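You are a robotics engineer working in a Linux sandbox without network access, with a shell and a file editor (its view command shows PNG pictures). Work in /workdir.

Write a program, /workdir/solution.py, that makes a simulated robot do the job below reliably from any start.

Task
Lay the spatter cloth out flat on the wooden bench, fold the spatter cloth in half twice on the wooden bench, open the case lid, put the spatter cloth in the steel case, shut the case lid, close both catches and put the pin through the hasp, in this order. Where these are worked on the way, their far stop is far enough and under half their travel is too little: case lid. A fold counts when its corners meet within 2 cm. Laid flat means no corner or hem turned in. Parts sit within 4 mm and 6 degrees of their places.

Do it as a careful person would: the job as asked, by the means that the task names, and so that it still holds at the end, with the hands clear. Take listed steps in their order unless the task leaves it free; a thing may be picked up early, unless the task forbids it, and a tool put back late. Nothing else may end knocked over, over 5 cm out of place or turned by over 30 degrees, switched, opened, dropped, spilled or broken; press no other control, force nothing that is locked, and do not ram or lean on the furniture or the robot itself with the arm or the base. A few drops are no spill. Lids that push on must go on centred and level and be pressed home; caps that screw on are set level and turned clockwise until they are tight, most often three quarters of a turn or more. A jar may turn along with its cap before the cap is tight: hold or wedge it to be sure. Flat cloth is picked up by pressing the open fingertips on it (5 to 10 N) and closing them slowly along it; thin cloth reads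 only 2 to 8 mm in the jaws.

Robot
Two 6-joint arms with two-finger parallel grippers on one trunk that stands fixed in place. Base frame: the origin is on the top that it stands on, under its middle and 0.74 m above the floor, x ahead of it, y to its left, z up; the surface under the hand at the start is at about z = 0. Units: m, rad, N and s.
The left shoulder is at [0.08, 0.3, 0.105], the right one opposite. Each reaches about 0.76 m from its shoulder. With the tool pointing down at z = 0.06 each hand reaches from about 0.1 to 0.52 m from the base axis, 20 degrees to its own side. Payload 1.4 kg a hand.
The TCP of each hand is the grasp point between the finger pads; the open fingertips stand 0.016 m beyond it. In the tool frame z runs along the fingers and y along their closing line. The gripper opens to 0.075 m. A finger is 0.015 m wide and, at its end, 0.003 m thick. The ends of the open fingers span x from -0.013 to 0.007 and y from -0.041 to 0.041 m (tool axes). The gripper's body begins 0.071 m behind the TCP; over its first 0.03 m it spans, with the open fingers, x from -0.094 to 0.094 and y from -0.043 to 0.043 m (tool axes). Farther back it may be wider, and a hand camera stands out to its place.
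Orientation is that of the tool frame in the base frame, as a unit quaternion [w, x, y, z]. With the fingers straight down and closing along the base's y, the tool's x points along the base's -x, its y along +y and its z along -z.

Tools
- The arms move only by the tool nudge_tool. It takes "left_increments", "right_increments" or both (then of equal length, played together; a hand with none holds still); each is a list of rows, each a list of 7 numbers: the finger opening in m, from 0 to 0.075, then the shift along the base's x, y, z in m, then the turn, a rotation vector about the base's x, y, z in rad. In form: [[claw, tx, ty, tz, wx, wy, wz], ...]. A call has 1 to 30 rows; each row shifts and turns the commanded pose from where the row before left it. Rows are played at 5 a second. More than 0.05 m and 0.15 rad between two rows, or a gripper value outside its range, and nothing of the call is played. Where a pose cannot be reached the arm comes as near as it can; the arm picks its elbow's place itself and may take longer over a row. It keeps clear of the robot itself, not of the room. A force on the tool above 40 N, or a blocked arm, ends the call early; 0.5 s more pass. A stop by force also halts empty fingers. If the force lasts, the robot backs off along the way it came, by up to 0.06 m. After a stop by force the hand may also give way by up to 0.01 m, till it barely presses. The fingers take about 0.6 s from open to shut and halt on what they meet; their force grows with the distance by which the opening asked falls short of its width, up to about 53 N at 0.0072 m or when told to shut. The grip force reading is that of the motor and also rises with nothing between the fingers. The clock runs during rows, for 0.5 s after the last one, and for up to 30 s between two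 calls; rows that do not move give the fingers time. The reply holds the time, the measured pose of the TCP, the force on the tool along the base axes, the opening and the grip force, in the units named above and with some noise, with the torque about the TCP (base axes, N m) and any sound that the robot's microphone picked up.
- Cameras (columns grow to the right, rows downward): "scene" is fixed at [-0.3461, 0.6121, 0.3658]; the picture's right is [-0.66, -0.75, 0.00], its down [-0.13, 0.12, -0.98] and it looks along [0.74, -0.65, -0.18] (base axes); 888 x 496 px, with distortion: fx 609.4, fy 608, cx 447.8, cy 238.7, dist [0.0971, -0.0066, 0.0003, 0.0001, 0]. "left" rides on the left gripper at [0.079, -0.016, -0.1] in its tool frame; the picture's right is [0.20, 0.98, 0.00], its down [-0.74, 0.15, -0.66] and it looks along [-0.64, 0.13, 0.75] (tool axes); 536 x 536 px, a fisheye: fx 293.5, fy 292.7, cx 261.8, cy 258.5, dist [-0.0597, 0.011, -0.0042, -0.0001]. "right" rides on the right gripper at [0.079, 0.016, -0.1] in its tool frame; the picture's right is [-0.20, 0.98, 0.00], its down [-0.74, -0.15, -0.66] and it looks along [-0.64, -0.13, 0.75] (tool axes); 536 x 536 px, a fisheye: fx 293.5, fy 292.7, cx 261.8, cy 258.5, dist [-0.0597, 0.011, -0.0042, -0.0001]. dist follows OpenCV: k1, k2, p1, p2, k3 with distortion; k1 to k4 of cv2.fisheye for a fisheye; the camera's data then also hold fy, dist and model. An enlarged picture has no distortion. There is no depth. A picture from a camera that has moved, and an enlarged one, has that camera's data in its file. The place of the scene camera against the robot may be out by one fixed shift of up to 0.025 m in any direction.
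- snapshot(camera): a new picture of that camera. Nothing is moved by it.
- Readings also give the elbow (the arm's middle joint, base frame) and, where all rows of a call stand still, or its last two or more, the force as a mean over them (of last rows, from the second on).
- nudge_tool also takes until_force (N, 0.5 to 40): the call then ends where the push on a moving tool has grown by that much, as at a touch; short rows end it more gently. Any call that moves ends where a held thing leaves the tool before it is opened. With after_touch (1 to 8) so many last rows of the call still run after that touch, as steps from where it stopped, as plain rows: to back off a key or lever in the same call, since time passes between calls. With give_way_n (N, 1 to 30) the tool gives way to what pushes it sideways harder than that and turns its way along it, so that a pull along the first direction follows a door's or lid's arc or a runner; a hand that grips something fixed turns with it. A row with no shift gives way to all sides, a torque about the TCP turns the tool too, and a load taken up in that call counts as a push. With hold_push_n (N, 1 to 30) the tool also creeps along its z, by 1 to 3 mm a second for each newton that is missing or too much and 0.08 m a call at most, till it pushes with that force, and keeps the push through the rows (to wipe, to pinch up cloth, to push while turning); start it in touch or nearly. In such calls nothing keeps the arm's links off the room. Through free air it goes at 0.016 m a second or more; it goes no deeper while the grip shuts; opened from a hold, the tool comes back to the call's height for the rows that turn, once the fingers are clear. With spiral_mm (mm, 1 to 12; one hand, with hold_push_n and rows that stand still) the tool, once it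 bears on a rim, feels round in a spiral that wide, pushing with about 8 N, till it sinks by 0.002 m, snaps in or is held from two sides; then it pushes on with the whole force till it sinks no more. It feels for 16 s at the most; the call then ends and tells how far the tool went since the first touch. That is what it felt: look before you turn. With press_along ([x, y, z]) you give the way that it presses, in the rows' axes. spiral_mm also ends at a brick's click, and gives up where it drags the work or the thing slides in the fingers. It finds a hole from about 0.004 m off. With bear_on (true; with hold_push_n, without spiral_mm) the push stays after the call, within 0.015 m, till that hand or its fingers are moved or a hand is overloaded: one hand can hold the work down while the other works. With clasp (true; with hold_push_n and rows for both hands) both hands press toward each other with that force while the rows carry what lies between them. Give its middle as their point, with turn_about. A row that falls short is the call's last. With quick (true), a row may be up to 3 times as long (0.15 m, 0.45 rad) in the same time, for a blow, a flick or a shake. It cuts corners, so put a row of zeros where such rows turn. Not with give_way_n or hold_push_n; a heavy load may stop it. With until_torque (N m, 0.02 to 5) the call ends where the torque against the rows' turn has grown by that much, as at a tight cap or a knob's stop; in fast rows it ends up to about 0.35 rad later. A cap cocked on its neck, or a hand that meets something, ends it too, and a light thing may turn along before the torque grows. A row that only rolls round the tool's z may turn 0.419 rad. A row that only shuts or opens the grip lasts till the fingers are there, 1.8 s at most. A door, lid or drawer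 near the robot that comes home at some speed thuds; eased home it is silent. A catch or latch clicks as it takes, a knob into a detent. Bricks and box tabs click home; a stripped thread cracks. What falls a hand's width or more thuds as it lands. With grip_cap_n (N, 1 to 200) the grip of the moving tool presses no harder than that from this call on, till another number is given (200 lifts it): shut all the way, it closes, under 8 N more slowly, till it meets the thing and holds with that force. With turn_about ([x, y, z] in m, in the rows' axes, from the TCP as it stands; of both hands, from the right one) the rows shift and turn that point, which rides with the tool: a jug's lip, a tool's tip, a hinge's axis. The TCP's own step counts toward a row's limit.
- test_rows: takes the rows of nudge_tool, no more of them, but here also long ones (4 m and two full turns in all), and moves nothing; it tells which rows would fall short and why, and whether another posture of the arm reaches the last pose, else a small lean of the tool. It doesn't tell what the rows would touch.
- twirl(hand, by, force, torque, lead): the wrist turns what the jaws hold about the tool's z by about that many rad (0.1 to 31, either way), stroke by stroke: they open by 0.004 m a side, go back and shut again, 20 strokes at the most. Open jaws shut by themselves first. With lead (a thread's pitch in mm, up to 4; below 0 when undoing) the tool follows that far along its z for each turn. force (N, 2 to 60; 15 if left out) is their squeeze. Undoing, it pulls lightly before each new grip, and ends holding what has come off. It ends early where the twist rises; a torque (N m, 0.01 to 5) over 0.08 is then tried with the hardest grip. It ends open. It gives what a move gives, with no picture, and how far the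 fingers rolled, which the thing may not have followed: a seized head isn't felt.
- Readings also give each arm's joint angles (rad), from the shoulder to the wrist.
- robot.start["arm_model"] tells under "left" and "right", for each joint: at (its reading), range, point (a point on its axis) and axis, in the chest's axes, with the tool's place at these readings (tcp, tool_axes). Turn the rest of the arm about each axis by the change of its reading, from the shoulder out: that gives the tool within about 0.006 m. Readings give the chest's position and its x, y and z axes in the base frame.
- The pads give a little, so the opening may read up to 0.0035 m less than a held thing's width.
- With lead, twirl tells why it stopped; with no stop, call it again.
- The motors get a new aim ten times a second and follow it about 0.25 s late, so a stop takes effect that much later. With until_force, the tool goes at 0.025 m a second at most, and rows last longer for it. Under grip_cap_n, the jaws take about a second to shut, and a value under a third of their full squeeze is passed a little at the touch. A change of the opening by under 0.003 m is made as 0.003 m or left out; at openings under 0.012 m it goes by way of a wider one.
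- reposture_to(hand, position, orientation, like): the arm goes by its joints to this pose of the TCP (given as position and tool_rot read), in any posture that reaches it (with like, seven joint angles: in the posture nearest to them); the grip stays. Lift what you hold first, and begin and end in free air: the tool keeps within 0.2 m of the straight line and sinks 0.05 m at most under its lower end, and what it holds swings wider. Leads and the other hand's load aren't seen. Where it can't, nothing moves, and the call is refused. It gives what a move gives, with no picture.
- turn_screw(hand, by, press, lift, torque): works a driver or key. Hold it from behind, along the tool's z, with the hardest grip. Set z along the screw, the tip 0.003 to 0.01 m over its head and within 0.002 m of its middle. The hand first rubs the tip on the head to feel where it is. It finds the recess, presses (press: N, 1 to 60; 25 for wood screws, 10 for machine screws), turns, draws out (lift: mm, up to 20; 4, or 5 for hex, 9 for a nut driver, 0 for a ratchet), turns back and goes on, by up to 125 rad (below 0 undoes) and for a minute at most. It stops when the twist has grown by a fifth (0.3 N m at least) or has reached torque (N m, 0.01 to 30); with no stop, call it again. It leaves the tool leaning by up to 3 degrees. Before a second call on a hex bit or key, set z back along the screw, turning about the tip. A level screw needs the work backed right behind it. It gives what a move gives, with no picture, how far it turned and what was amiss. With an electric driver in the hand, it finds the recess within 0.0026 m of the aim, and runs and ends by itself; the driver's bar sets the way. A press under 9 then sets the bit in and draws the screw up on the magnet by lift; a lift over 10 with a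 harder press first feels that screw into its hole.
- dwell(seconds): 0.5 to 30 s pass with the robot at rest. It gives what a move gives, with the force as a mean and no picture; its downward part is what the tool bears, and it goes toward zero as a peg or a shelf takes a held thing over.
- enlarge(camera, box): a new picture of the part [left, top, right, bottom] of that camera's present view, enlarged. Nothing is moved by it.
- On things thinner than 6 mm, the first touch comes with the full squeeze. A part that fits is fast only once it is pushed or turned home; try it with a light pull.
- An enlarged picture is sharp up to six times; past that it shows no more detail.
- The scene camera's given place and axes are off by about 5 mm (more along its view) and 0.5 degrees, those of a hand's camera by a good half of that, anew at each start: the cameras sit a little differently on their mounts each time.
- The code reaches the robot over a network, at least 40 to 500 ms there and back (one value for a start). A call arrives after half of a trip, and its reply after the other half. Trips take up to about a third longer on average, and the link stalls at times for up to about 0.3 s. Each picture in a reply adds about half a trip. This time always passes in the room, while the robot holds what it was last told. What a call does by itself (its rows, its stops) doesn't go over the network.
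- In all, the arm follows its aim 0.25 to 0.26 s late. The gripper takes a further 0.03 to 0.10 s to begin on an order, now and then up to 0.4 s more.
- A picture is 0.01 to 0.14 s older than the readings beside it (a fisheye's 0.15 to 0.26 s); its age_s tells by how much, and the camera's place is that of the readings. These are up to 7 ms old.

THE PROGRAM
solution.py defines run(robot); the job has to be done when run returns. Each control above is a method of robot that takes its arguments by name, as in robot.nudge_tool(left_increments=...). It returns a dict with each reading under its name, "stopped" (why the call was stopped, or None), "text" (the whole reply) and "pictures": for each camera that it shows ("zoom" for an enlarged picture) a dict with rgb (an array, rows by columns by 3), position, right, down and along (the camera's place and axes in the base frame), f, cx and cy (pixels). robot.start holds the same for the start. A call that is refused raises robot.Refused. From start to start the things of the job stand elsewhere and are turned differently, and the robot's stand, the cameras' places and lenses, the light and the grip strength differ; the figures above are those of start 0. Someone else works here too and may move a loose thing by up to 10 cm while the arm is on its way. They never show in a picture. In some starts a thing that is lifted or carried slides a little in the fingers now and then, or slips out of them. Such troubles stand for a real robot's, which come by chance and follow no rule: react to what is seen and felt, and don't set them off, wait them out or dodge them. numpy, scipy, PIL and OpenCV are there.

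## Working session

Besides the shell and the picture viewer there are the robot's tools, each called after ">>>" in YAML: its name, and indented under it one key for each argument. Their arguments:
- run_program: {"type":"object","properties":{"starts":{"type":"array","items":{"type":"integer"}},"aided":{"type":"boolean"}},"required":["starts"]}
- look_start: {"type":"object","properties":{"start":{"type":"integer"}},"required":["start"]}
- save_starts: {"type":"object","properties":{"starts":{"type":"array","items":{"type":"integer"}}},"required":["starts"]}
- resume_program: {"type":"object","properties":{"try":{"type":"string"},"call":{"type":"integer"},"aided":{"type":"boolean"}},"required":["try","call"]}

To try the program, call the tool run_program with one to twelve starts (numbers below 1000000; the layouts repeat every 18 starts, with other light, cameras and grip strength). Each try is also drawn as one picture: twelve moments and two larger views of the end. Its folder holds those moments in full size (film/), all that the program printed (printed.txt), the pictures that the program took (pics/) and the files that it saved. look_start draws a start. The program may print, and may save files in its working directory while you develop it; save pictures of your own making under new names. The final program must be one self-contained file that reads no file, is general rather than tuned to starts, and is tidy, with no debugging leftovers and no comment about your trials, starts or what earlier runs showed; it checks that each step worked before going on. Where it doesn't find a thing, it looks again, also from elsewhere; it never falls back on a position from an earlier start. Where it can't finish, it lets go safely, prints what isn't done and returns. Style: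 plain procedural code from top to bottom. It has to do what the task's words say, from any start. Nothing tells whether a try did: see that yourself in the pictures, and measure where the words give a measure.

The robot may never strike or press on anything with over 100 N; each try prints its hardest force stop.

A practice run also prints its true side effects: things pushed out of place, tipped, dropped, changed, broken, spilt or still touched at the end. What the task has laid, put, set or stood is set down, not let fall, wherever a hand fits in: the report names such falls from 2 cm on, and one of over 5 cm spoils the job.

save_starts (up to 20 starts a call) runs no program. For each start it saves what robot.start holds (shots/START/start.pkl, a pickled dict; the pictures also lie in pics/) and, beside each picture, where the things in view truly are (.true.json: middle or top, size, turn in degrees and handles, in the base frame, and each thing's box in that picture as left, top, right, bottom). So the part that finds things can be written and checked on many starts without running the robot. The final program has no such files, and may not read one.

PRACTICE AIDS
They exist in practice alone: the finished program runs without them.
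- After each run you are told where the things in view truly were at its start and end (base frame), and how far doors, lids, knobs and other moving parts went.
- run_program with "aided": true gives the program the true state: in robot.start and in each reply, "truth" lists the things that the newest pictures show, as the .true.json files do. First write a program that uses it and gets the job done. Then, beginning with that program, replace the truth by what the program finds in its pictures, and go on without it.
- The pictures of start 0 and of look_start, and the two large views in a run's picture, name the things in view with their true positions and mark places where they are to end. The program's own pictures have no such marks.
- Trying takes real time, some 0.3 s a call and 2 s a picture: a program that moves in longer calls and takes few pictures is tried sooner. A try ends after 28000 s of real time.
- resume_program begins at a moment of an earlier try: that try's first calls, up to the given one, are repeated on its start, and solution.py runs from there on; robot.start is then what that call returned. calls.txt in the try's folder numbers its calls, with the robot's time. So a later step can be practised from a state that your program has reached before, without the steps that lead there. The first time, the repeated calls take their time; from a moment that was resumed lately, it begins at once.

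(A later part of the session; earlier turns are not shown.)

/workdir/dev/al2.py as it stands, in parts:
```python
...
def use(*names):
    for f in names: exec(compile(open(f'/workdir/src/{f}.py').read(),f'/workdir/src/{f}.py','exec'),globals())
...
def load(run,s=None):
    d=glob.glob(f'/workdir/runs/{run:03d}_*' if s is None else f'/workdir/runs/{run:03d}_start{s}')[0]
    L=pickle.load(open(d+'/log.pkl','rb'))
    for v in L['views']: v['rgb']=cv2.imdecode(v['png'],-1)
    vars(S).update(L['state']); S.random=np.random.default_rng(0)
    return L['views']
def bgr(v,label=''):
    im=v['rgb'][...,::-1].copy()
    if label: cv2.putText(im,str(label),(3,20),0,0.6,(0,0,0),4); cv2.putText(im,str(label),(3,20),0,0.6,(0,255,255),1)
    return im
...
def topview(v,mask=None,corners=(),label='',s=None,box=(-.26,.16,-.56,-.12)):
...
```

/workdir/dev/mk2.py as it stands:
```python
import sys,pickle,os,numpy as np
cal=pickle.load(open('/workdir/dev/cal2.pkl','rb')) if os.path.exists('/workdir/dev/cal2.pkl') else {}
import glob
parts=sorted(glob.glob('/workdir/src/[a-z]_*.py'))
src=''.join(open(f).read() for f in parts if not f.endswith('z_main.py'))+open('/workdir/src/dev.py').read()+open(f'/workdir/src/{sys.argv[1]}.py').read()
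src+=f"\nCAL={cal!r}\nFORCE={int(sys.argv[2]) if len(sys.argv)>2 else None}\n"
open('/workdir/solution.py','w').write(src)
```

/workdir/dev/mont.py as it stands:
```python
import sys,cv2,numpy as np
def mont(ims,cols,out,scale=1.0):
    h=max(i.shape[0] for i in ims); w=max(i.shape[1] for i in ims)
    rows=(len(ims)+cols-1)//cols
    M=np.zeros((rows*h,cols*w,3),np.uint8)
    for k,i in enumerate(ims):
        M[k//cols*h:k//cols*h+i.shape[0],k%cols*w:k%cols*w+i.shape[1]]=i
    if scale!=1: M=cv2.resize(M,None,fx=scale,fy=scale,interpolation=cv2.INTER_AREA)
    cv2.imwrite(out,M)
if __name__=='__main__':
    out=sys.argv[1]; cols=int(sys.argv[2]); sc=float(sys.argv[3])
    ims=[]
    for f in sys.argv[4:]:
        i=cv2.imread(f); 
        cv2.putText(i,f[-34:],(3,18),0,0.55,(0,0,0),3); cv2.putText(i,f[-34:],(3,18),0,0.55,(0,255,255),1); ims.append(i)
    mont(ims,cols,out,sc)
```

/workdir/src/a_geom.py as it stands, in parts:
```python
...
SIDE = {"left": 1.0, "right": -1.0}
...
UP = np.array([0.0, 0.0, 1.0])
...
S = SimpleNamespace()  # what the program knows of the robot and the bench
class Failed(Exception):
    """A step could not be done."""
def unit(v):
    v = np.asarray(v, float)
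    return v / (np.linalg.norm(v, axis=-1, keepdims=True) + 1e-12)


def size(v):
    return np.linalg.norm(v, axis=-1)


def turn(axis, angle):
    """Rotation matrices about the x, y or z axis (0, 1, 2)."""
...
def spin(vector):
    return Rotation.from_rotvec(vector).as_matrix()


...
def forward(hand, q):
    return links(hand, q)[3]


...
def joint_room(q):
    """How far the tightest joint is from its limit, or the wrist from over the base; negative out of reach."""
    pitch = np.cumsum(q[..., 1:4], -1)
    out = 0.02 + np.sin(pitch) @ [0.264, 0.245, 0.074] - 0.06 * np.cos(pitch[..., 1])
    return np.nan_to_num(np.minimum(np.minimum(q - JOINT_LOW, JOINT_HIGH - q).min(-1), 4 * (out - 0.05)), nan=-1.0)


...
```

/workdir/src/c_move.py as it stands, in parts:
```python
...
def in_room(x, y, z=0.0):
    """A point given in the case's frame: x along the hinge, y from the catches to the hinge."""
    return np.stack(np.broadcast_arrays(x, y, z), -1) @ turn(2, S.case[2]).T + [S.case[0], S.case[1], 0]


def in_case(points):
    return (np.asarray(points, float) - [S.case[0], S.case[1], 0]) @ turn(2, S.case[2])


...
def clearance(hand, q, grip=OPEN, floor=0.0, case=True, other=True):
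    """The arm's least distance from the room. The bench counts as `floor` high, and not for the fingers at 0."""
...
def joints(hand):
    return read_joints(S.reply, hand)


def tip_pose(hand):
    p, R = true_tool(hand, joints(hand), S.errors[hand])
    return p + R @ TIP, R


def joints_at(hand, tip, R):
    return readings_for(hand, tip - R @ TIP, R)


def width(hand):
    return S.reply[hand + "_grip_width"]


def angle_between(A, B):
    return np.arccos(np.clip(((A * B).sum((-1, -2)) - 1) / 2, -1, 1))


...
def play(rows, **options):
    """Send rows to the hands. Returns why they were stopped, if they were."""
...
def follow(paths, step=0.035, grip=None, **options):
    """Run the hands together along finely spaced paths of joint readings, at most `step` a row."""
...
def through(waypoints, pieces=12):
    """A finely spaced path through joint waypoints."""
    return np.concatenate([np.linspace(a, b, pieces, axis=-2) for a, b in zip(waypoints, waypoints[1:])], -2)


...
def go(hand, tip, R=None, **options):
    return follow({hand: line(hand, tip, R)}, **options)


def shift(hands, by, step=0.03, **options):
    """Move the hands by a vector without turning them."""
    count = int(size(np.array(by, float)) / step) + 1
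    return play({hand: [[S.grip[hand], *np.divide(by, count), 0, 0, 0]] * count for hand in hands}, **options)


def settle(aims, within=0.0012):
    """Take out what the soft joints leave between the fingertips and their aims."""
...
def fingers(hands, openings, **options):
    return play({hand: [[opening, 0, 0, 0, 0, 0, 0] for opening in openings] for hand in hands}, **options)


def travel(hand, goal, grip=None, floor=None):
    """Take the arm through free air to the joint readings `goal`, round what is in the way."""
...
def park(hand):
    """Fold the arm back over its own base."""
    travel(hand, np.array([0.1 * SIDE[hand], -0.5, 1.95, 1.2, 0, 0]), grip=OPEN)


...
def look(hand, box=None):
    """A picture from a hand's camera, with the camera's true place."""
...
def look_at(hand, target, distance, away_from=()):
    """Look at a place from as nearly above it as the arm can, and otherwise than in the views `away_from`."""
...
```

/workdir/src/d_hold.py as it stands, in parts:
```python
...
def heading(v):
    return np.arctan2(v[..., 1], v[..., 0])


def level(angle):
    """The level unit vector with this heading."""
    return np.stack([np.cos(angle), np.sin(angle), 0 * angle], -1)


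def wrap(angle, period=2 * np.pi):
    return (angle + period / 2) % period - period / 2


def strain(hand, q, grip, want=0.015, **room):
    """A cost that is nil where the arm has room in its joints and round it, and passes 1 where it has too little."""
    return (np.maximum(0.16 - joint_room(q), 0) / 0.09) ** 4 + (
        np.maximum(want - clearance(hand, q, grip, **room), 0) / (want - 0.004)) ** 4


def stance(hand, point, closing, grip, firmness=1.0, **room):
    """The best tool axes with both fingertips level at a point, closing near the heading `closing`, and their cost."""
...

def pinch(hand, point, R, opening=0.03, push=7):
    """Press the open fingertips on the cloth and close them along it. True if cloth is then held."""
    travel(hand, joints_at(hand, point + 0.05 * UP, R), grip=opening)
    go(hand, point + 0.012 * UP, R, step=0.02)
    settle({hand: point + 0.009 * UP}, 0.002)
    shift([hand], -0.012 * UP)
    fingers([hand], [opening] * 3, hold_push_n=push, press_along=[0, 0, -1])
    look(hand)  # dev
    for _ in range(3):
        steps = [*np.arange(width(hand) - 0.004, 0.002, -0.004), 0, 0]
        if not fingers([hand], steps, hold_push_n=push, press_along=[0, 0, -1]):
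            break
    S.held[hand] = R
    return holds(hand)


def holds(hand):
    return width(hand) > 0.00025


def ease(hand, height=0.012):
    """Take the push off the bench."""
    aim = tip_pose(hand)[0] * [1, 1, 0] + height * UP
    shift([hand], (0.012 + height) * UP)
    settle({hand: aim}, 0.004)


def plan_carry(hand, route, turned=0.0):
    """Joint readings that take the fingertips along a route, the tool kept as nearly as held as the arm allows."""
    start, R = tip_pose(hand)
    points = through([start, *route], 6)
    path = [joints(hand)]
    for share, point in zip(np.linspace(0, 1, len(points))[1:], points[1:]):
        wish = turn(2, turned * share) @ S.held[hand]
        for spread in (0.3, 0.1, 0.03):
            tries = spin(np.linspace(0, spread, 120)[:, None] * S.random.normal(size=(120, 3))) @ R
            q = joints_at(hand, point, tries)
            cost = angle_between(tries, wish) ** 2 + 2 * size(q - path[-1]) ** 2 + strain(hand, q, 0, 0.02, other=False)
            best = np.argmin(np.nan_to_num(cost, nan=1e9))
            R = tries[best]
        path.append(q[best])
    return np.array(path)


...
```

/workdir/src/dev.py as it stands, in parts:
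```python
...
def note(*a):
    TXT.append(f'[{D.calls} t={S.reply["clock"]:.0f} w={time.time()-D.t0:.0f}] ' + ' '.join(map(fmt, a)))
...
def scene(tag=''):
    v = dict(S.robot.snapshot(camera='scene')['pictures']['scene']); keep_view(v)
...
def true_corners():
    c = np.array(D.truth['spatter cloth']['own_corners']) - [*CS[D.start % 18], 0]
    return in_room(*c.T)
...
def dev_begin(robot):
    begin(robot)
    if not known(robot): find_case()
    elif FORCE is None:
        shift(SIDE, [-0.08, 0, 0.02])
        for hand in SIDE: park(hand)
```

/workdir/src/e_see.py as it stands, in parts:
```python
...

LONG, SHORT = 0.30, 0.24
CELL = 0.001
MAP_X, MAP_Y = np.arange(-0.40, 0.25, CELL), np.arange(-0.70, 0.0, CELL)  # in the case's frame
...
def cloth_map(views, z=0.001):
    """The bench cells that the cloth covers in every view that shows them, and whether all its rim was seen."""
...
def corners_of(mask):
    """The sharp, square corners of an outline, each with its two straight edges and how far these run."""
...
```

>>> run_program:
  starts: [1,9,3,8]
  aided: true

```text
start 1: the program ran to its end; ended at 160 s after 86 calls; force stops 0; side effects: none; picture: runs/011_start1/film.png
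truly, at the start (base frame, m): spatter cloth middle [0.239, -0.253, 0.018], its own corners [[0.292, -0.187, 0.001], [0.304, -0.342, 0.001], [0.251, -0.241, 0.054], [0.171, -0.159, 0.001]], 29% lying open; wooden bench top [0.245, 0.2, 0.0], turned 90.0 degrees; case lid middle [0.32, 0.088, 0.054], turned to -0.0 degrees (shut 0.0, open 102.0); steel case top [0.32, 0.095, 0.004], turned 0.0 degrees; locking pin middle [0.138, 0.087, 0.008], turned -28.0 degrees; bracket rib middle [0.385, 0.34, 0.041], turned -90.0 degrees; box leaflet middle [0.539, -0.31, 0.133], turned -90.0 degrees; clamp nut middle [0.295, 0.332, 0.022], turned -90.0 degrees; clamp strap middle [0.325, 0.39, 0.025], turned -90.0 degrees; clamp strap middle [0.325, 0.446, 0.025], turned -90.0 degrees; clamp nut middle [0.22, 0.332, 0.022], turned -90.0 degrees; heel pin middle [0.21, 0.39, 0.025], turned -90.0 degrees; steel case middle [0.306, 0.083, 0.025], turned 0.0 degrees; tee weld sample middle [0.245, -0.465, 0.022], turned -90.0 degrees; heel pin middle [0.21, 0.446, 0.025], turned -90.0 degrees; far case catch middle [0.39, -0.053, 0.03], turned to 50.0 degrees (shut 0.0, open 50.0)
truly, at the end (base frame, m): spatter cloth middle [0.239, -0.258, 0.005], its own corners [[0.157, -0.385, 0.018], [0.316, -0.393, 0.001], [0.393, -0.123, 0.002], [0.151, -0.108, 0.007]], 76% lying open; wooden bench top [0.245, 0.2, 0.0], turned 90.0 degrees; case lid middle [0.32, 0.088, 0.054], turned to -0.0 degrees (shut 0.0, open 102.0); locking pin middle [0.138, 0.087, 0.008], turned -28.0 degrees; clamp nut middle [0.295, 0.332, 0.022], turned -90.0 degrees; clamp nut middle [0.22, 0.332, 0.022], turned -90.0 degrees; stop pin middle [0.15, 0.334, 0.035], turned -90.0 degrees; bracket rib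 middle [0.385, 0.34, 0.041], turned -90.0 degrees; butt weld sample middle [0.16, -0.439, 0.018], turned -90.0 degrees; near case catch middle [0.25, -0.053, 0.03], turned to 50.0 degrees (shut 0.0, open 50.0); tee weld sample middle [0.245, -0.465, 0.022], turned -90.0 degrees; lap weld sample middle [0.16, -0.502, 0.018], turned -90.0 degrees; steel case middle [0.306, 0.083, 0.025], turned 0.0 degrees; far case catch middle [0.39, -0.053, 0.03], turned to 50.0 degrees (shut 0.0, open 50.0); corner weld sample middle [0.245, -0.545, 0.022], turned -90.0 degrees; box leaflet middle [0.539, -0.31, 0.133], turned -90.0 degrees
truly, parts that move: case lid turns from 0 (shut) to 102 (open) degrees: -0 at the start, -0 to -0 on the way, -0 at the end; far case catch turns from 0 (shut) to 50 (open) degrees: 50 at the start, 50 to 50 on the way, 50 at the end; near case catch turns from 0 (shut) to 50 (open) degrees: 50 at the start, 50 to 50 on the way, 50 at the end

start 9: the program ran to its end; ended at 171 s after 103 calls; force stops 0; side effects: none; picture: runs/011_start9/film.png
truly, at the start (base frame, m): spatter cloth middle [0.333, -0.223, 0.017], its own corners [[0.349, -0.159, 0.001], [0.426, -0.289, 0.001], [0.328, -0.169, 0.022], [0.223, -0.171, 0.001]], 27% lying open; wooden bench top [0.295, 0.2, 0.0], turned 90.0 degrees; case lid middle [0.37, 0.088, 0.054], turned to -0.0 degrees (shut 0.0, open 102.0); steel case top [0.37, 0.095, 0.004], turned 0.0 degrees; locking pin middle [0.316, -0.084, 0.008], turned -116.0 degrees; bracket rib middle [0.435, 0.34, 0.041], turned -90.0 degrees; clamp nut middle [0.345, 0.332, 0.022], turned -90.0 degrees; clamp strap middle [0.375, 0.39, 0.025], turned -90.0 degrees; clamp nut middle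 [0.27, 0.332, 0.022], turned -90.0 degrees; clamp strap middle [0.375, 0.446, 0.025], turned -90.0 degrees; heel pin middle [0.26, 0.39, 0.025], turned -90.0 degrees; box leaflet middle [0.589, -0.31, 0.133], turned -90.0 degrees; stop pin middle [0.2, 0.334, 0.035], turned -90.0 degrees; heel pin middle [0.26, 0.446, 0.025], turned -90.0 degrees; tee weld sample middle [0.295, -0.465, 0.022], turned -90.0 degrees; stop pin middle [0.2, 0.39, 0.035], turned -90.0 degrees
truly, at the end (base frame, m): spatter cloth middle [0.215, -0.241, 0.012], its own corners [[0.199, -0.36, 0.018], [0.353, -0.274, 0.005], [0.197, -0.126, 0.032], [0.292, -0.17, 0.004]], 38% lying open; case lid middle [0.37, 0.088, 0.054], turned to -0.0 degrees (shut 0.0, open 102.0); steel case top [0.37, 0.095, 0.004], turned 0.0 degrees; locking pin middle [0.301, -0.114, 0.008], turned 64.0 degrees; stop pin middle [0.2, 0.334, 0.035], turned -90.0 degrees; clamp nut middle [0.27, 0.332, 0.022], turned -90.0 degrees; heel pin middle [0.26, 0.39, 0.025], turned -90.0 degrees; stop pin middle [0.2, 0.39, 0.035], turned -90.0 degrees; clamp nut middle [0.345, 0.332, 0.022], turned -90.0 degrees; heel pin middle [0.26, 0.446, 0.025], turned -90.0 degrees; stop pin middle [0.2, 0.446, 0.035], turned -90.0 degrees; clamp strap middle [0.375, 0.39, 0.025], turned -90.0 degrees; bracket rib middle [0.435, 0.34, 0.041], turned -90.0 degrees; near case catch middle [0.3, -0.053, 0.03], turned to 50.0 degrees (shut 0.0, open 50.0); butt weld sample middle [0.21, -0.439, 0.018], turned -90.0 degrees; tee weld sample middle [0.295, -0.465, 0.022], turned -90.0 degrees
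truly, parts that move: case lid turns from 0 (shut) to 102 (open) degrees: -0 at the start, -0 to -0 on the way, -0 at the end; far case catch turns from 0 (shut) to 50 (open) degrees: 50 at the start, 50 to 50 on the way, 50 at the end; near case catch turns from 0 (shut) to 50 (open) degrees: 50 at the start, 50 to 50 on the way, 50 at the end

start 3: the program ran to its end; ended at 164 s after 88 calls; force stops 0; side effects: none; picture: runs/011_start3/film.png
truly, at the start (base frame, m): spatter cloth middle [0.31, -0.273, 0.018], its own corners [[0.346, -0.193, 0.001], [0.409, -0.331, 0.001], [0.328, -0.26, 0.047], [0.194, -0.226, 0.001]], 29% lying open; wooden bench top [0.295, 0.15, 0.0], turned 90.0 degrees; case lid middle [0.37, 0.038, 0.054], turned to -0.0 degrees (shut 0.0, open 102.0); steel case top [0.37, 0.045, 0.004], turned 0.0 degrees; locking pin middle [0.133, 0.003, 0.008], turned -171.0 degrees; bracket rib middle [0.435, 0.29, 0.041], turned -90.0 degrees; clamp strap middle [0.375, 0.34, 0.025], turned -90.0 degrees; clamp nut middle [0.345, 0.282, 0.022], turned -90.0 degrees; clamp strap middle [0.375, 0.396, 0.025], turned -90.0 degrees; clamp nut middle [0.27, 0.282, 0.022], turned -90.0 degrees; heel pin middle [0.26, 0.34, 0.025], turned -90.0 degrees; heel pin middle [0.26, 0.396, 0.025], turned -90.0 degrees; box leaflet middle [0.589, -0.36, 0.133], turned -90.0 degrees; stop pin middle [0.2, 0.284, 0.035], turned -90.0 degrees; stop pin middle [0.2, 0.34, 0.035], turned -90.0 degrees; far case catch middle [0.44, -0.103, 0.03], turned to 50.0 degrees (shut 0.0, open 50.0)
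truly, at the end (base frame, m): spatter cloth middle [0.239, -0.407, 0.016], its own corners [[0.333, -0.391, 0.023], [0.368, -0.456, 0.009], [0.226, -0.431, 0.004], [0.169, -0.271, 0.001]], 32% lying open; wooden bench top [0.295, 0.15, 0.0], turned 90.0 degrees; case lid middle [0.37, 0.038, 0.054], turned to -0.0 degrees (shut 0.0, open 102.0); locking pin middle [0.133, 0.003, 0.008], turned -171.0 degrees; heel pin middle [0.26, 0.34, 0.025], turned -90.0 degrees; stop pin middle [0.2, 0.34, 0.035], turned -90.0 degrees; stop pin middle [0.2, 0.284, 0.035], turned -90.0 degrees; clamp nut middle [0.27, 0.282, 0.022], turned -90.0 degrees; heel pin middle [0.26, 0.396, 0.025], turned -90.0 degrees; stop pin middle [0.2, 0.396, 0.035], turned -90.0 degrees; clamp nut middle [0.345, 0.282, 0.022], turned -90.0 degrees; clamp strap middle [0.375, 0.34, 0.025], turned -90.0 degrees; clamp strap middle [0.375, 0.396, 0.025], turned -90.0 degrees; bracket rib middle [0.435, 0.29, 0.041], turned -90.0 degrees; tee weld sample middle [0.295, -0.515, 0.022], turned -90.0 degrees; near case catch middle [0.3, -0.103, 0.03], turned to 50.0 degrees (shut 0.0, open 50.0)
truly, parts that move: case lid turns from 0 (shut) to 102 (open) degrees: -0 at the start, -0 to -0 on the way, -0 at the end; far case catch turns from 0 (shut) to 50 (open) degrees: 50 at the start, 50 to 50 on the way, 50 at the end; near case catch turns from 0 (shut) to 50 (open) degrees: 50 at the start, 50 to 50 on the way, 50 at the end

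start 8: the program ran to its end; ended at 143 s after 87 calls; force stops 0; side effects: none; picture: runs/011_start8/film.png
truly, at the start (base frame, m): spatter cloth middle [0.272, -0.174, 0.015], its own corners [[0.309, -0.096, 0.001], [0.373, -0.231, 0.002], [0.261, -0.129, 0.036], [0.171, -0.112, 0.001]], 30% lying open; wooden bench top [0.245, 0.25, 0.0], turned 90.0 degrees; case lid middle [0.32, 0.138, 0.054], turned to -0.0 degrees (shut 0.0, open 102.0); steel case top [0.32, 0.145, 0.004], turned 0.0 degrees; locking pin middle [0.156, 0.009, 0.008], turned -34.0 degrees; bracket rib middle [0.385, 0.39, 0.041], turned -90.0 degrees; box leaflet middle [0.539, -0.26, 0.133], turned -90.0 degrees; clamp nut middle [0.295, 0.382, 0.022], turned -90.0 degrees; clamp strap middle [0.325, 0.44, 0.025], turned -90.0 degrees; steel case middle [0.306, 0.133, 0.025], turned 0.0 degrees; clamp nut middle [0.22, 0.382, 0.022], turned -90.0 degrees; tee weld sample middle [0.245, -0.415, 0.022], turned -90.0 degrees; clamp strap middle [0.325, 0.496, 0.025], turned -90.0 degrees; heel pin middle [0.21, 0.44, 0.025], turned -90.0 degrees; corner weld sample middle [0.245, -0.495, 0.022], turned -90.0 degrees; stop pin middle [0.15, 0.384, 0.035], turned -90.0 degrees
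truly, at the end (base frame, m): spatter cloth middle [0.292, -0.105, 0.015], its own corners [[0.376, -0.031, 0.001], [0.272, -0.278, 0.005], [0.329, -0.048, 0.006], [0.182, -0.025, 0.004]], 40% lying open; wooden bench top [0.245, 0.25, 0.0], turned 90.0 degrees; case lid middle [0.32, 0.138, 0.054], turned to -0.0 degrees (shut 0.0, open 102.0); locking pin middle [0.156, 0.009, 0.008], turned -34.0 degrees; clamp nut middle [0.295, 0.382, 0.022], turned -90.0 degrees; clamp nut middle [0.22, 0.382, 0.022], turned -90.0 degrees; stop pin middle [0.15, 0.384, 0.035], turned -90.0 degrees; bracket rib middle [0.385, 0.39, 0.041], turned -90.0 degrees; heel pin middle [0.21, 0.44, 0.025], turned -90.0 degrees; clamp strap middle [0.325, 0.44, 0.025], turned -90.0 degrees; stop pin middle [0.15, 0.44, 0.035], turned -90.0 degrees; butt weld sample middle [0.16, -0.389, 0.018], turned -90.0 degrees; tee weld sample middle [0.245, -0.415, 0.022], turned -90.0 degrees; heel pin middle [0.21, 0.496, 0.025], turned -90.0 degrees; clamp strap middle [0.325, 0.496, 0.025], turned -90.0 degrees; steel case middle [0.306, 0.134, 0.025], turned 0.0 degrees
truly, parts that move: case lid turns from 0 (shut) to 102 (open) degrees: -0 at the start, -0 to -0 on the way, -0 at the end; far case catch turns from 0 (shut) to 50 (open) degrees: 50 at the start, 50 to 50 on the way, 50 at the end; near case catch turns from 0 (shut) to 50 (open) degrees: 50 at the start, 50 to 50 on the way, 50 at the end
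```

```bash
cd /workdir; for s in 1 9 3 8; do echo == $s; grep -E "\] (take |held|corner not|span)|stopped" runs/011_start$s/log.txt | cut -d']' -f2- | cut -c1-170 | awk '/^ span/{printf "%s:%s ",$3,$5; next}{print}'; done; cat > /tmp/v.py <<'E'
exec(open('/workdir/dev/al2.py').read()); use('b_calib','c_move','d_hold','e_see')
ims=[]
for s in (1,9,3,8):
    V=load(11,s); sc=[k for k,v in enumerate(V) if v.get('hand') is None]
    ims+=[bgr(V[sc[0]+1],s),bgr(V[sc[0]+2]),bgr(V[sc[0]+4]),bgr(V[sc[1]+2]),bgr(V[-1])]
mont(ims,5,'/tmp/a.png',0.6)
E
python /tmp/v.py
```

```text
== 1
 take right 1 edge [-0.0269,-0.4193,0.001] lean 0 0.0027
 held True True [-0.016,0.004,0.001]
 take left 3 edge [-0.1396,-0.2758,0.001] lean 0.55 0.3803
 held True True [0.011,0.002,-0.01]
0.2973:1.676 0.3083:1.851 0.3193:1.322 0.3291:1.616 0.3382:1.523 0.3492:1.912 0.3594:1.188 0.366:1.596 0.3743:2.291 0.3805:2.118  take right 0 edge [0.05,-0.274,0.001] lean 0.1 0.01887
 held True True [-0.013,0.005,0.001]
0.1775:1.15 0.1861:1.9 0.1973:1.252 0.2098:0.8013 0.2183:1.1 0.2288:1.302 0.2379:0.7009 0.246:1.75 == 9
 take right 1 edge [0.0345,-0.3719,0.001] lean 0.05 0.003473
 held True True [-0.022,0.003,0.001]
 take left 3 edge [-0.1379,-0.286,0.001] lean 0.45 0.2234
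     take/pinch/fingers l 13 tip [-0.1311,-0.3006,0.0054] F [0.5,-1.1,0.6] w 0.0168 0.3 stopped in row 8 (left hand): the held thing left the tool; the commanded pose is 
 held True True [0.029,-0.034,0.01]
0.2912:3.875 0.2946:4.322  take right 0 edge [0.0743,-0.3353,0.001] lean 0.2 0.1017
     take/pinch/fingers r 13 tip [0.0768,-0.3349,0.0022] F [-0.1,-0.6,-0.8] w 0.0053 0.1 stopped in row 11 (right hand): the held thing left the tool; the commanded pose 
 held False False [-0.017,-0.012,0.022]
 take right 0 edge [0.07,-0.3251,0.001] lean 0.25 0.06894
 held True True [-0.004,0.006,-0.018]
0.1815:0.04875 0.1919:1.452 0.2012:1.504 0.2111:1.054 0.2206:1.004 0.2294:0.7535 0.2398:1.356 0.25:1.455 == 3
 take right 1 edge [0.0237,-0.3626,0.001] lean 0 0.0001696
 held True True [-0.013,0.001,0.0]
 take left 3 edge [-0.1638,-0.2906,0.001] lean 0.75 0.6216
 held True True [0.018,0.001,-0.009]
0.2978:1.443 0.3093:1.516 0.3189:2.257 0.3295:1.997 0.339:2.121 0.349:2.607 0.3569:2.025 0.3634:2.49 0.3723:2.407 0.3791:1.045  corner not seen 2
 take right 2 edge [-0.0386,-0.318,0.0] lean 0.05 0.02818
 held True True [0.008,-0.008,0.018]
0.227:8.796 == 8
 take right 1 edge [0.0344,-0.3635,0.001] lean 0 0.001611
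 held True True [-0.008,0.001,-0.014]
 take left 3 edge [-0.1385,-0.2768,0.001] lean 0.35 0.1261
 held True True [0.02,0.004,-0.002]
0.2963:0.8682 0.3082:1.483 0.3175:1.036 0.3286:1.117 0.3386:1.229 0.3486:1.559 0.3579:1.559 0.3681:1.265 0.3785:1.498 0.3871:1.397  corner not seen 2
 take right 2 bis [-0.0517,-0.3215,0.0] lean 0.6 0.5732
 held True True [0.011,-0.019,0.019]
     settle l 1 tip [0.0259,-0.2276,0.2491] F [-1.3,1.0,-2.0] w 0.002 57.9 stopped in row 1 (right hand): the held thing left the tool; the commanded pose is now the meas
     settle r 1 tip [0.029,-0.459,0.2494] F [-1.5,0.8,-1.5] w 0 17.4 stopped in row 1 (right hand): the held thing left the tool; the commanded pose is now the measured o
0.2405:1.348 0.25:1.448 0.2614:1.747 0.2718:1.599 0.2813:1.148 0.2907:1.399 0.3022:1.248 0.3113:1.299 
```

View /tmp/a.png

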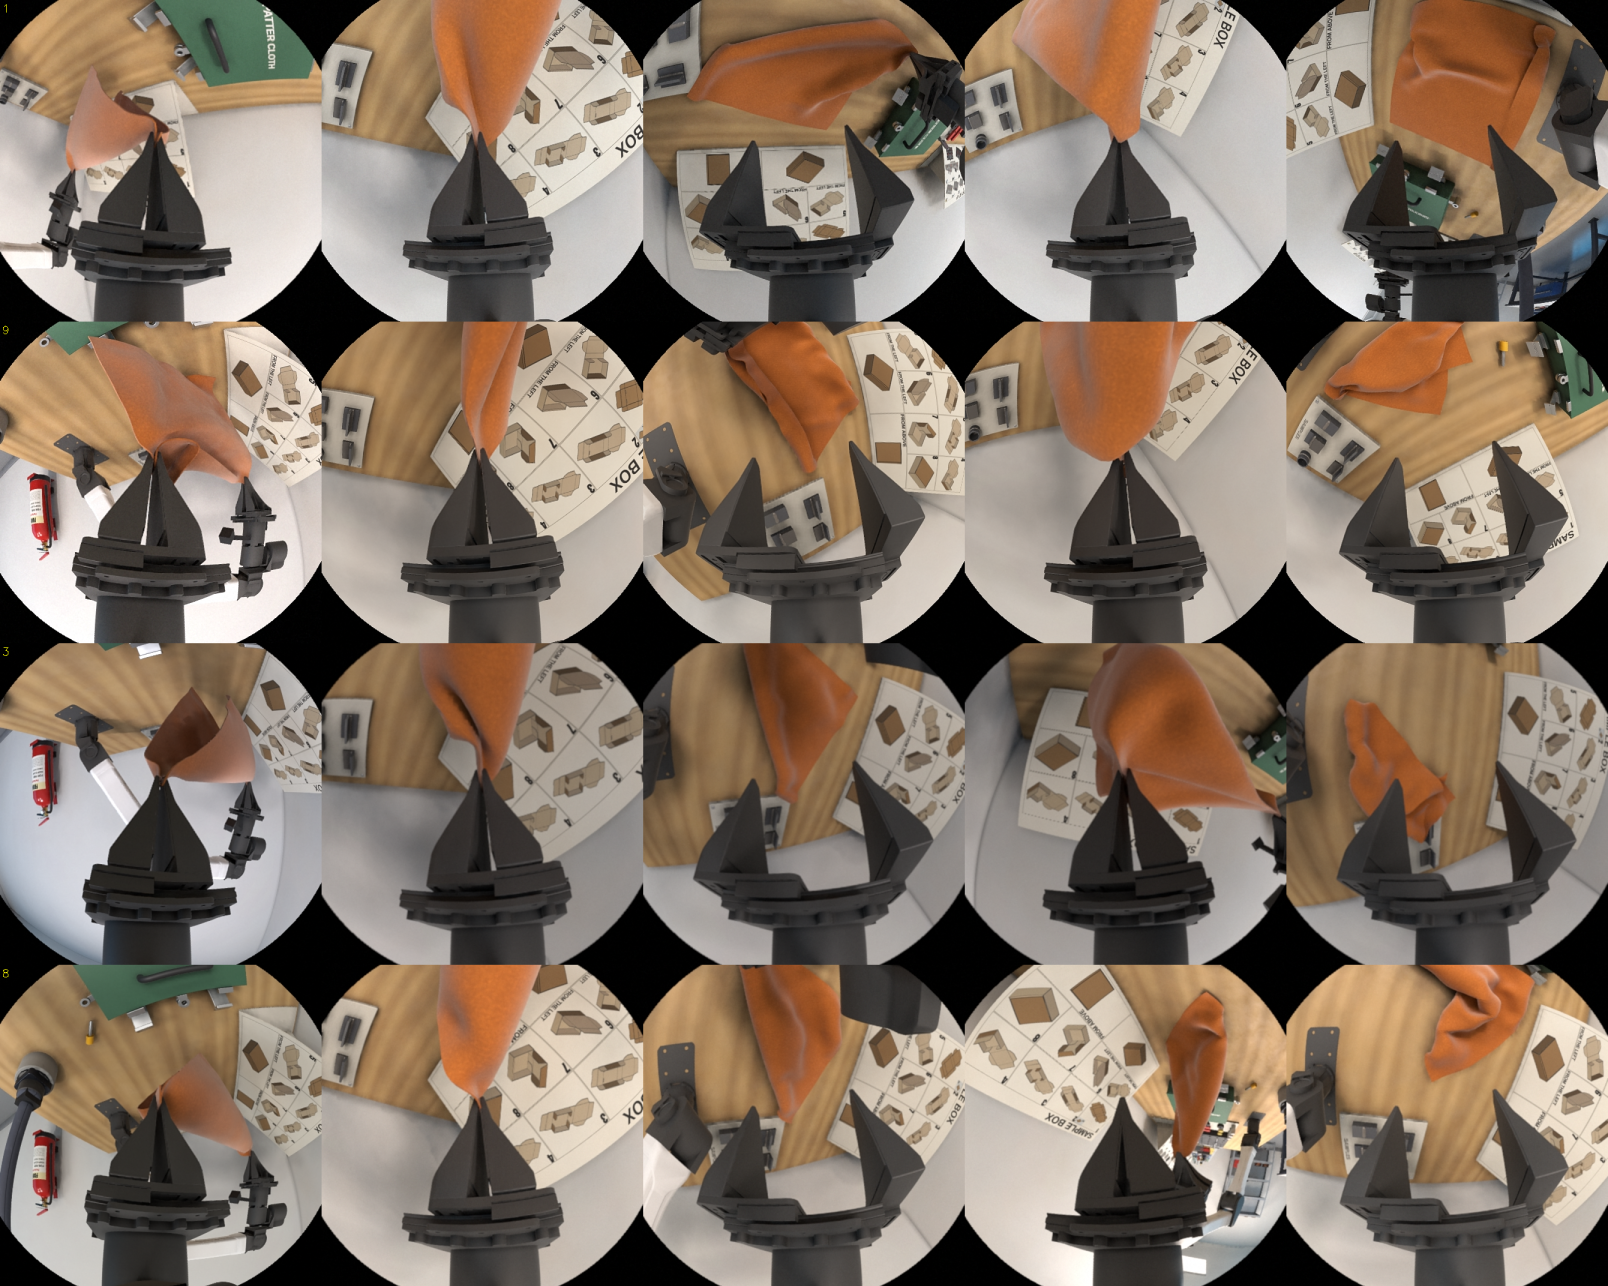

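```bash
cd /workdir && cat > /tmp/v.py <<'E'
exec(open('/workdir/dev/al2.py').read()); use('b_calib','c_move','d_hold','e_see')
M=np.zeros((4,4))
for s in (1,9,3,8):
    V=load(11,s); m=np.zeros((4,4))
    for v in V:
        t=v['truth'].get('spatter cloth')
        if t: c=np.array(t['own_corners']); m=np.maximum(m,size(c[:,None]-c))
    print(s,m[0,1:],m[1,2:],m[2,3])
V=load(11,1)
ims=[topview(V[k],s=1,label=k) for k in (-1,-2)]
ims+=[bgr(V[-3])[:420,50:490],bgr(V[-4])[:420,50:490]]
mont(ims,4,'/tmp/a.png',0.9)
E
python /tmp/v.py; grep "  view" runs/011_start1/log.txt | cut -c1-200 | tail -12
```

```text
1 [0.2941 0.3748 0.2928] [0.2934 0.4061] 0.27145165315392716
9 [0.2524 0.3153 0.2905] [0.2936 0.3991] 0.19119100397246727
3 [0.2836 0.1396 0.2544] [0.2895 0.3964] 0.2845944482944107
8 [0.2973 0.0768 0.2683] [0.2953 0.3951] 0.27670019877116103
[46 t=78 w=220]   view 8 right <module>/run/main [[0.062,-0.296,0.04],[0.096,-0.479,0.213],[-0.035,-0.295,0.025],[-0.079,-0.112,0.217]] 0.35 0.228
[51 t=91 w=276]   view 9 right take/survey/look_at [[0.069,-0.264,0.001],[-0.032,-0.54,0.011],[-0.044,-0.294,0.002],[-0.169,-0.163,0.034]] 0.61 0.04
[53 t=96 w=296]   view 10 right take/survey/look_at [[0.069,-0.264,0.001],[-0.032,-0.539,0.011],[-0.044,-0.294,0.002],[-0.169,-0.162,0.033]] 0.61 0.039
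[59 t=106 w=339]   view 11 right main/take/pinch [[0.069,-0.264,0.001],[-0.033,-0.539,0.011],[-0.044,-0.294,0.002],[-0.169,-0.162,0.033]] 0.61 0.039
[63 t=114 w=369]   view 12 right run/main/take [[0.061,-0.275,0.02],[-0.025,-0.53,0.01],[-0.044,-0.294,0.002],[-0.169,-0.161,0.032]] 0.62 0.045
[74 t=133 w=439]   view 13 None <module>/run/main [[0.029,-0.479,0.316],[0.056,-0.44,0.043],[0.041,-0.244,0.025],[0.032,-0.209,0.294]] 0.13 0.326
[75 t=133 w=442]   view 14 left <module>/run/main [[0.029,-0.479,0.316],[0.051,-0.461,0.043],[0.04,-0.243,0.025],[0.032,-0.209,0.294]] 0.13 0.326
[76 t=133 w=445]   view 15 right <module>/run/main [[0.029,-0.479,0.316],[0.054,-0.444,0.043],[0.041,-0.244,0.025],[0.032,-0.209,0.294]] 0.13 0.326
[78 t=141 w=481]   view 16 left <module>/run/main [[-0.179,-0.472,0.016],[-0.006,-0.489,0.001],[0.071,-0.218,0.002],[-0.179,-0.216,0.031]] 0.75 0.038
[79 t=141 w=485]   view 17 right <module>/run/main [[-0.179,-0.472,0.016],[-0.006,-0.489,0.001],[0.071,-0.218,0.002],[-0.179,-0.216,0.031]] 0.75 0.038
[84 t=152 w=511]   view 18 right main/survey/look_at [[-0.165,-0.48,0.018],[-0.006,-0.488,0.001],[0.071,-0.218,0.002],[-0.17,-0.203,0.007]] 0.76 0.034
[86 t=160 w=523]   view 19 right main/survey/look_at [[-0.165,-0.48,0.018],[-0.006,-0.488,0.001],[0.071,-0.218,0.002],[-0.17,-0.203,0.007]] 0.76 0.034
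```

View /tmp/a.png

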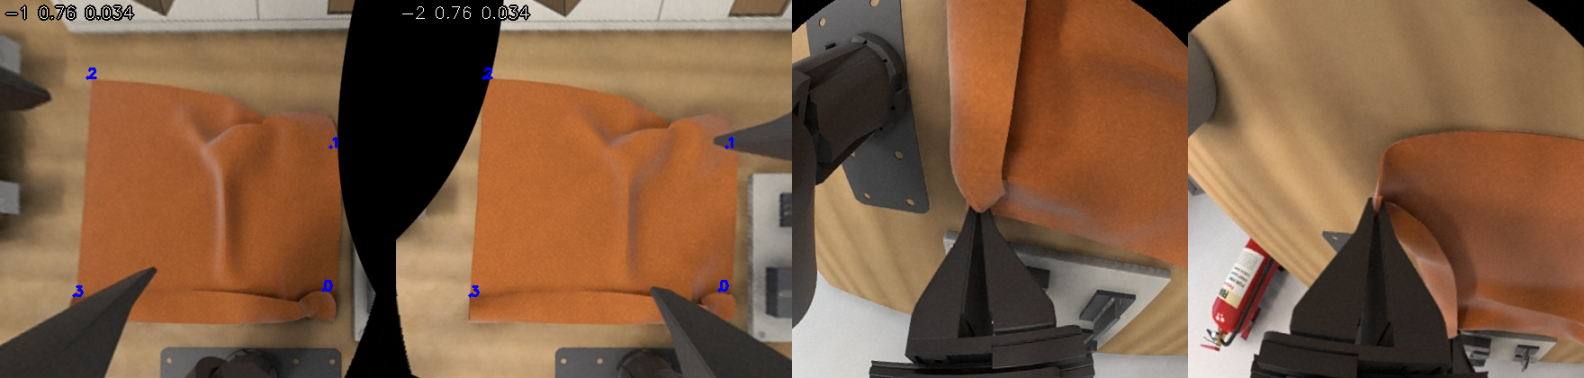

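```bash
cd /workdir
python - <<'E'
s=open('src/d_hold.py').read()
old=s[s.index("def pinch("):s.index("def holds(")]
new='''def hover(hand, point, R, opening):
    travel(hand, joints_at(hand, point + 0.065 * UP, R), grip=opening)


def pinch(hand, point, R, push=7):
    """From above it, press the open fingertips on the cloth and close them along it. True if cloth is then held."""
    go(hand, point + 0.012 * UP, R, step=0.02)
    settle({hand: point + 0.009 * UP}, 0.002)
    shift([hand], -0.012 * UP)
    fingers([hand], [S.grip[hand]] * 3, hold_push_n=push, press_along=[0, 0, -1])
    look(hand)  # dev
    for _ in range(3):
        steps = [*np.arange(width(hand) - 0.004, 0.002, -0.004), 0, 0]
        if not fingers([hand], steps, hold_push_n=push, press_along=[0, 0, -1]):
            break
    S.held[hand] = R
    ease(hand, 0.015)
    look(hand)  # dev
    note("pinched", hand, width(hand))  # dev
    return holds(hand)


'''
s=s.replace(old,new)
s=s.replace('''    settle({hand: aim}, 0.004)
''','''    settle({hand: aim}, 0.006)
''')
old=s[s.index("def plan_carry("):]
new='''def plan_carry(hand, route, turned, lean):
    """Joint readings that take the fingertips along a route, the jaws kept square to the cloth as the arm allows."""
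    start, R = tip_pose(hand)
    points = through([start, *route], 6)
    path = [joints(hand)]
    for share, point in zip(np.linspace(0, 1, len(points))[1:], points[1:]):
        wish = turn(2, turned * share) @ S.held[hand]
        hem = unit(np.cross(wish[:, 1], UP))
        wish = spin(np.cross(-UP, lean) * share) @ wish
        for spread in (0.3, 0.1, 0.03):
            tries = spin(np.linspace(0, spread, 120)[:, None] * S.random.normal(size=(120, 3))) @ R
            q = joints_at(hand, point, tries)
            cost = 0.6 * angle_between(tries, wish) ** 2 + 2 * (tries[..., 1] @ hem) ** 2 + 2 * size(q - path[-1]) ** 2
            best = np.argmin(np.nan_to_num(cost + strain(hand, q, 0, 0.02, other=False), nan=1e9))
            R = tries[best]
        path.append(q[best])
    return np.array(path)


def carry(routes, turned=None, lean=(0, 0, 0), step=0.02, **options):
    """Take the hands along their routes, turning about the vertical and tipping the fingers toward `lean`."""
    turned = turned or dict.fromkeys(routes, 0.0)
    paths = {hand: plan_carry(hand, route, turned[hand], lean) for hand, route in routes.items()}
    for hand, path in paths.items():  # dev
        note("carry", hand, "room", joint_room(path).min(), "clear", clearance(hand, path, 0, other=False).min(), "jump", abs(np.diff(path, axis=0)).max(), "z", forward(hand, path[-1])[1][:, 2], "y", forward(hand, path[-1])[1][:, 1])  # dev
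    for hand in routes:
        S.held[hand] = turn(2, turned[hand]) @ S.held[hand]
    return follow({hand: through(path, 4) for hand, path in paths.items()}, step, **options)


def between_hands():
    return tip_pose("right")[0] - tip_pose("left")[0]


def abreast(middle, span, way=-np.pi / 2):
    """Places for the two hands about a point of the case's frame, the right one toward the heading `way`."""
    return {hand: in_room(*(middle - SIDE[hand] * level(way) * span / 2)) for hand in SIDE}


def carry_both(stations, **options):
    return carry({hand: [station[hand] for station in stations] for hand in SIDE}, **options)


def stretch(most):
    """Move the hands apart till the cloth between them is taut. Returns how far apart they then are."""
    way = unit(between_hands())
    while size(between_hands()) < most:
        stopped = play({hand: [[0, *(-0.004 * SIDE[hand] * way), 0, 0, 0], [0] * 7, [0] * 7] for hand in SIDE})
        pull = np.subtract(S.reply["left_force"], S.reply["right_force"]) @ way / 2
        note("span", size(between_hands()), "pull", pull)  # dev
        if stopped or pull > 3:
            break
    return size(between_hands())


def let_go(hands, opening=0.04):
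    """Open the fingers where they are and lift them clear."""
    fingers(hands, [0.012, opening / 2, opening, opening])
    carry({hand: [tip_pose(hand)[0] + 0.07 * UP] for hand in hands})
'''
s=s.replace(old,new); open('src/d_hold.py','w').write(s)
s=open('src/e_see.py').read()
s=s.replace("LONG, SHORT = 0.30, 0.24\n","CLOTH = 0.30  # its side\n"); open('src/e_see.py','w').write(s)
E
cat > src/f_flat.py <<'E'


# ---------------------------------------------------------------- laying the cloth flat

BITE, INSET, JAWS = 0.038, 0.018, 0.05  # the inner finger's way in from the hem and from the side, and the opening


def cloth_place():
    """The middle of the free square of bench, in the case's frame."""
    return np.array([min(S.far - 0.01, 0.47 - S.case[0]) - CLOTH / 2, -0.342, 0])


def survey(hand="right", target=None, distance=0.38):
    """The cloth's outline, from as many views as it takes to see all its rim."""
    views, target = [], in_room(*cloth_place()) if target is None else target
    for _ in range(4):
        views.append(look_at(hand, target, distance, views))
        mask, whole = cloth_map(views)
        if whole and len(views) > 1:
            break
    return mask, views


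def hem_grip(corner, edge):
    """Where the fingers meet, and the heading that they close along, to take a corner by one of its two hems."""
    along, across = corner["edges"][edge]["along"], corner["edges"][1 - edge]["along"]
    return corner["point"] + INSET * along + (BITE - JAWS / 2) * across, heading(across)


def take_corner(hand, corner, edges):
    """Pinch up a corner by whichever of these hems is easier, after a last look from just above it."""
    stances = {edge: stance(hand, *hem_grip(corner, edge), JAWS, 8) for edge in edges}
    edge = min(stances, key=lambda e: stances[e][1])
    note("take_corner", hand, in_case(corner["point"]), "edge", edge, "cost", stances[edge][1], "lean", np.arccos(-stances[edge][0][2, 2]))  # dev
    if stances[edge][1] > 3:
        return False
    hover(hand, hem_grip(corner, edge)[0], stances[edge][0], JAWS)
    mask = cloth_map([look(hand)])[0]
    alike = [c for c in corners_of(mask) if size(c["point"] - corner["point"]) < 0.02 and c["inward"] @ corner["inward"] > 0.85]
    if not alike:
        note("not seen again")  # dev
        return False
    again = min(alike, key=lambda c: c["doubt"])
    note("again", again["point"] - corner["point"], again["doubt"])  # dev
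    return pinch(hand, hem_grip(dict(corner, point=again["point"]), edge)[0], stances[edge][0])


def trail_out(place):
    """Hang the cloth from the right hand and draw it down so that its farthest corner lies out on the bench."""
    top, end = in_room(*place + [-0.04, 0.125, 0.39]), in_room(*place + [0.11, -0.09, 0.17])
    carry({"right": [in_room(*place + [0.05, 0, 0.2]), top]}, step=0.025)
    carry({"right": [end]})
    return top * [1, 1, 0]


def lay_triangle(place):
    """Hang the cloth by a diagonal and draw it down away from the robot, so that a third corner lies out."""
    high = abreast(place + [-0.02, 0, 0.215], 0.33)
    turned = wrap(heading(high["right"] - high["left"]) - heading(between_hands()))
    carry_both([high], turned=dict.fromkeys(SIDE, turned))
    scene()  # dev
    carry_both([abreast(place + [x, 0, z], span) for x, z, span in
                ((-0.02, 0.19, 0.33), (0.05, 0.14, 0.32), (0.11, 0.08, 0.31), (0.125, 0.02, 0.29))])
    return in_room(*place + [-0.07, 0, 0])


def lay_sheet(place):
    """Hang the cloth by the hem that both hands hold and draw it down toward the robot."""
    hang = CLOTH - BITE
    far = place + [CLOTH / 2 + 0.012, 0, 0]
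    way = heading(between_hands()) - S.case[2]
    turned = {hand: wrap(S.case[2] - heading(S.held[hand][:, 1]), np.pi) for hand in SIDE}
    note("turned", turned["left"], turned["right"], wrap(-np.pi / 2 - way))  # dev
    for hand in SIDE:
        turned[hand] += np.pi * np.round((wrap(-np.pi / 2 - way) - turned[hand]) / np.pi)
    carry_both([abreast(place + [0.04, 0, 0.16], 0.23, -np.pi / 2 + wrap(way + np.pi / 2) / 2),
                abreast(far + [-0.03, 0, hang + 0.035], 0.245)], turned=turned)
    span = stretch(0.285)
    settle(abreast(far + [-0.02, 0, hang + 0.035], span), 0.005)
    scene(); look("left"); look("right")  # dev
    path = ((0, 0.03), (0, 0), (0.035, -0.02), (0.15, -0.11), (0.24, -0.21), (hang + 0.012, 0.012 - hang))
    carry_both([abreast(far + [-back, 0, hang + up], span) for back, up in path])
    look("left"); look("right")  # dev
    let_go(SIDE, JAWS)
E
cat > src/x4.py <<'E'
def best(cs,k):
    t=true_corners(); 
    for c in cs: note('  corner',in_case(c['point']).round(3),'doubt',c['doubt'],'runs',[e['run'] for e in c['edges']],'true',np.argmin(size(t-c['point'])),size(t-c['point']).min())
    good=[c for c in cs if size(t-c['point']).min()<0.015]
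    return min(good,key=lambda c:size(c['point']-k))
def need(ok):
    if not ok: raise Failed('no hold')
def mid_fold(place):
    c=true_corners(); l=in_case(c); left=c[np.argsort(l[:,1])[2:]]; right=c[np.argsort(l[:,1])[:2]]
    ends={'left':left.mean(0)*[1,1,0],'right':right.mean(0)*[1,1,0]}; way=unit(ends['right']-ends['left'])
    for h in ('right','left'):
        p=ends[h]+SIDE[h]*0.022*way; R,cost=stance(h,p,heading(way)+np.pi/2,0.07,8); note('mid',h,cost,np.arccos(-R[2,2]))
        hover(h,p,R,0.07); need(pinch(h,p,R))
    carry_both([abreast(place+[0.04,0,0.145],0.245)]); span=stretch(0.275); scene(); look('left'); look('right')
    carry_both([abreast(place+[x,0,z],span) for x,z in ((0.13,0.14),(0.13,0.11),(0.06,0.09),(0.02,0.06),(-0.03,0.01))],lean=0.5*level(S.case[2]))
    look('left'); look('right'); let_go(SIDE); park('left'); survey()
def main(robot):
    dev_begin(robot); place=cloth_place()
    mask,_=survey(); need(take_corner('right',best(corners_of(mask),true_corners()[1]),(0,1)))
    tail=trail_out(place); scene()
    mask=cloth_map([look_at('left',tail+[0,-0.02,0],0.25)])[0]
    need(take_corner('left',best(corners_of(mask),tail),(0,)))
    tip=lay_triangle(place); let_go(['right']); S.pile=0.05
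    mask,_=survey(target=tip,distance=0.3); need(take_corner('right',best(corners_of(mask),tip),(1,)))
    lay_sheet(place); park('left'); survey()
    if D.truth['spatter cloth']['lies_open']>0.85: mid_fold(place)
E
python dev/mk2.py x4 && python dev/fake.py 1 | cut -c1-1200 | tail -5
```

```text
1 sim 184 cpu 36 ['[104 t=163 w=29] span 0.2696 pull 0', '[105 t=165 w=29] span 0.2777 pull 0', '[108 t=165 w=31] carry left room 0.2728 clear 0.02779 jump 0.03793 z [0.2935,-0.0208,-0.9557] y [0.9542,-0.0539,0.2942]', '[108 t=165 w=31] carry right room 0.3219 clear 0.01653 jump 0.06906 z [0.0632,-0.0159,-0.9979] y [-0.998,0.0061,-0.0633]', '[112 t=171 w=33] carry left room 0.277 clear 0.0278 jump 0.05602 z [0.1539,-0.188,-0.97] y [0.9866,-0.024,0.1612]', '[112 t=171 w=33] carry right room 0.3195 clear 0.01668 jump 0.05925 z [0.1074,-0.0752,-0.9914] y [-0.9941,-0.0199,-0.1062]']
```

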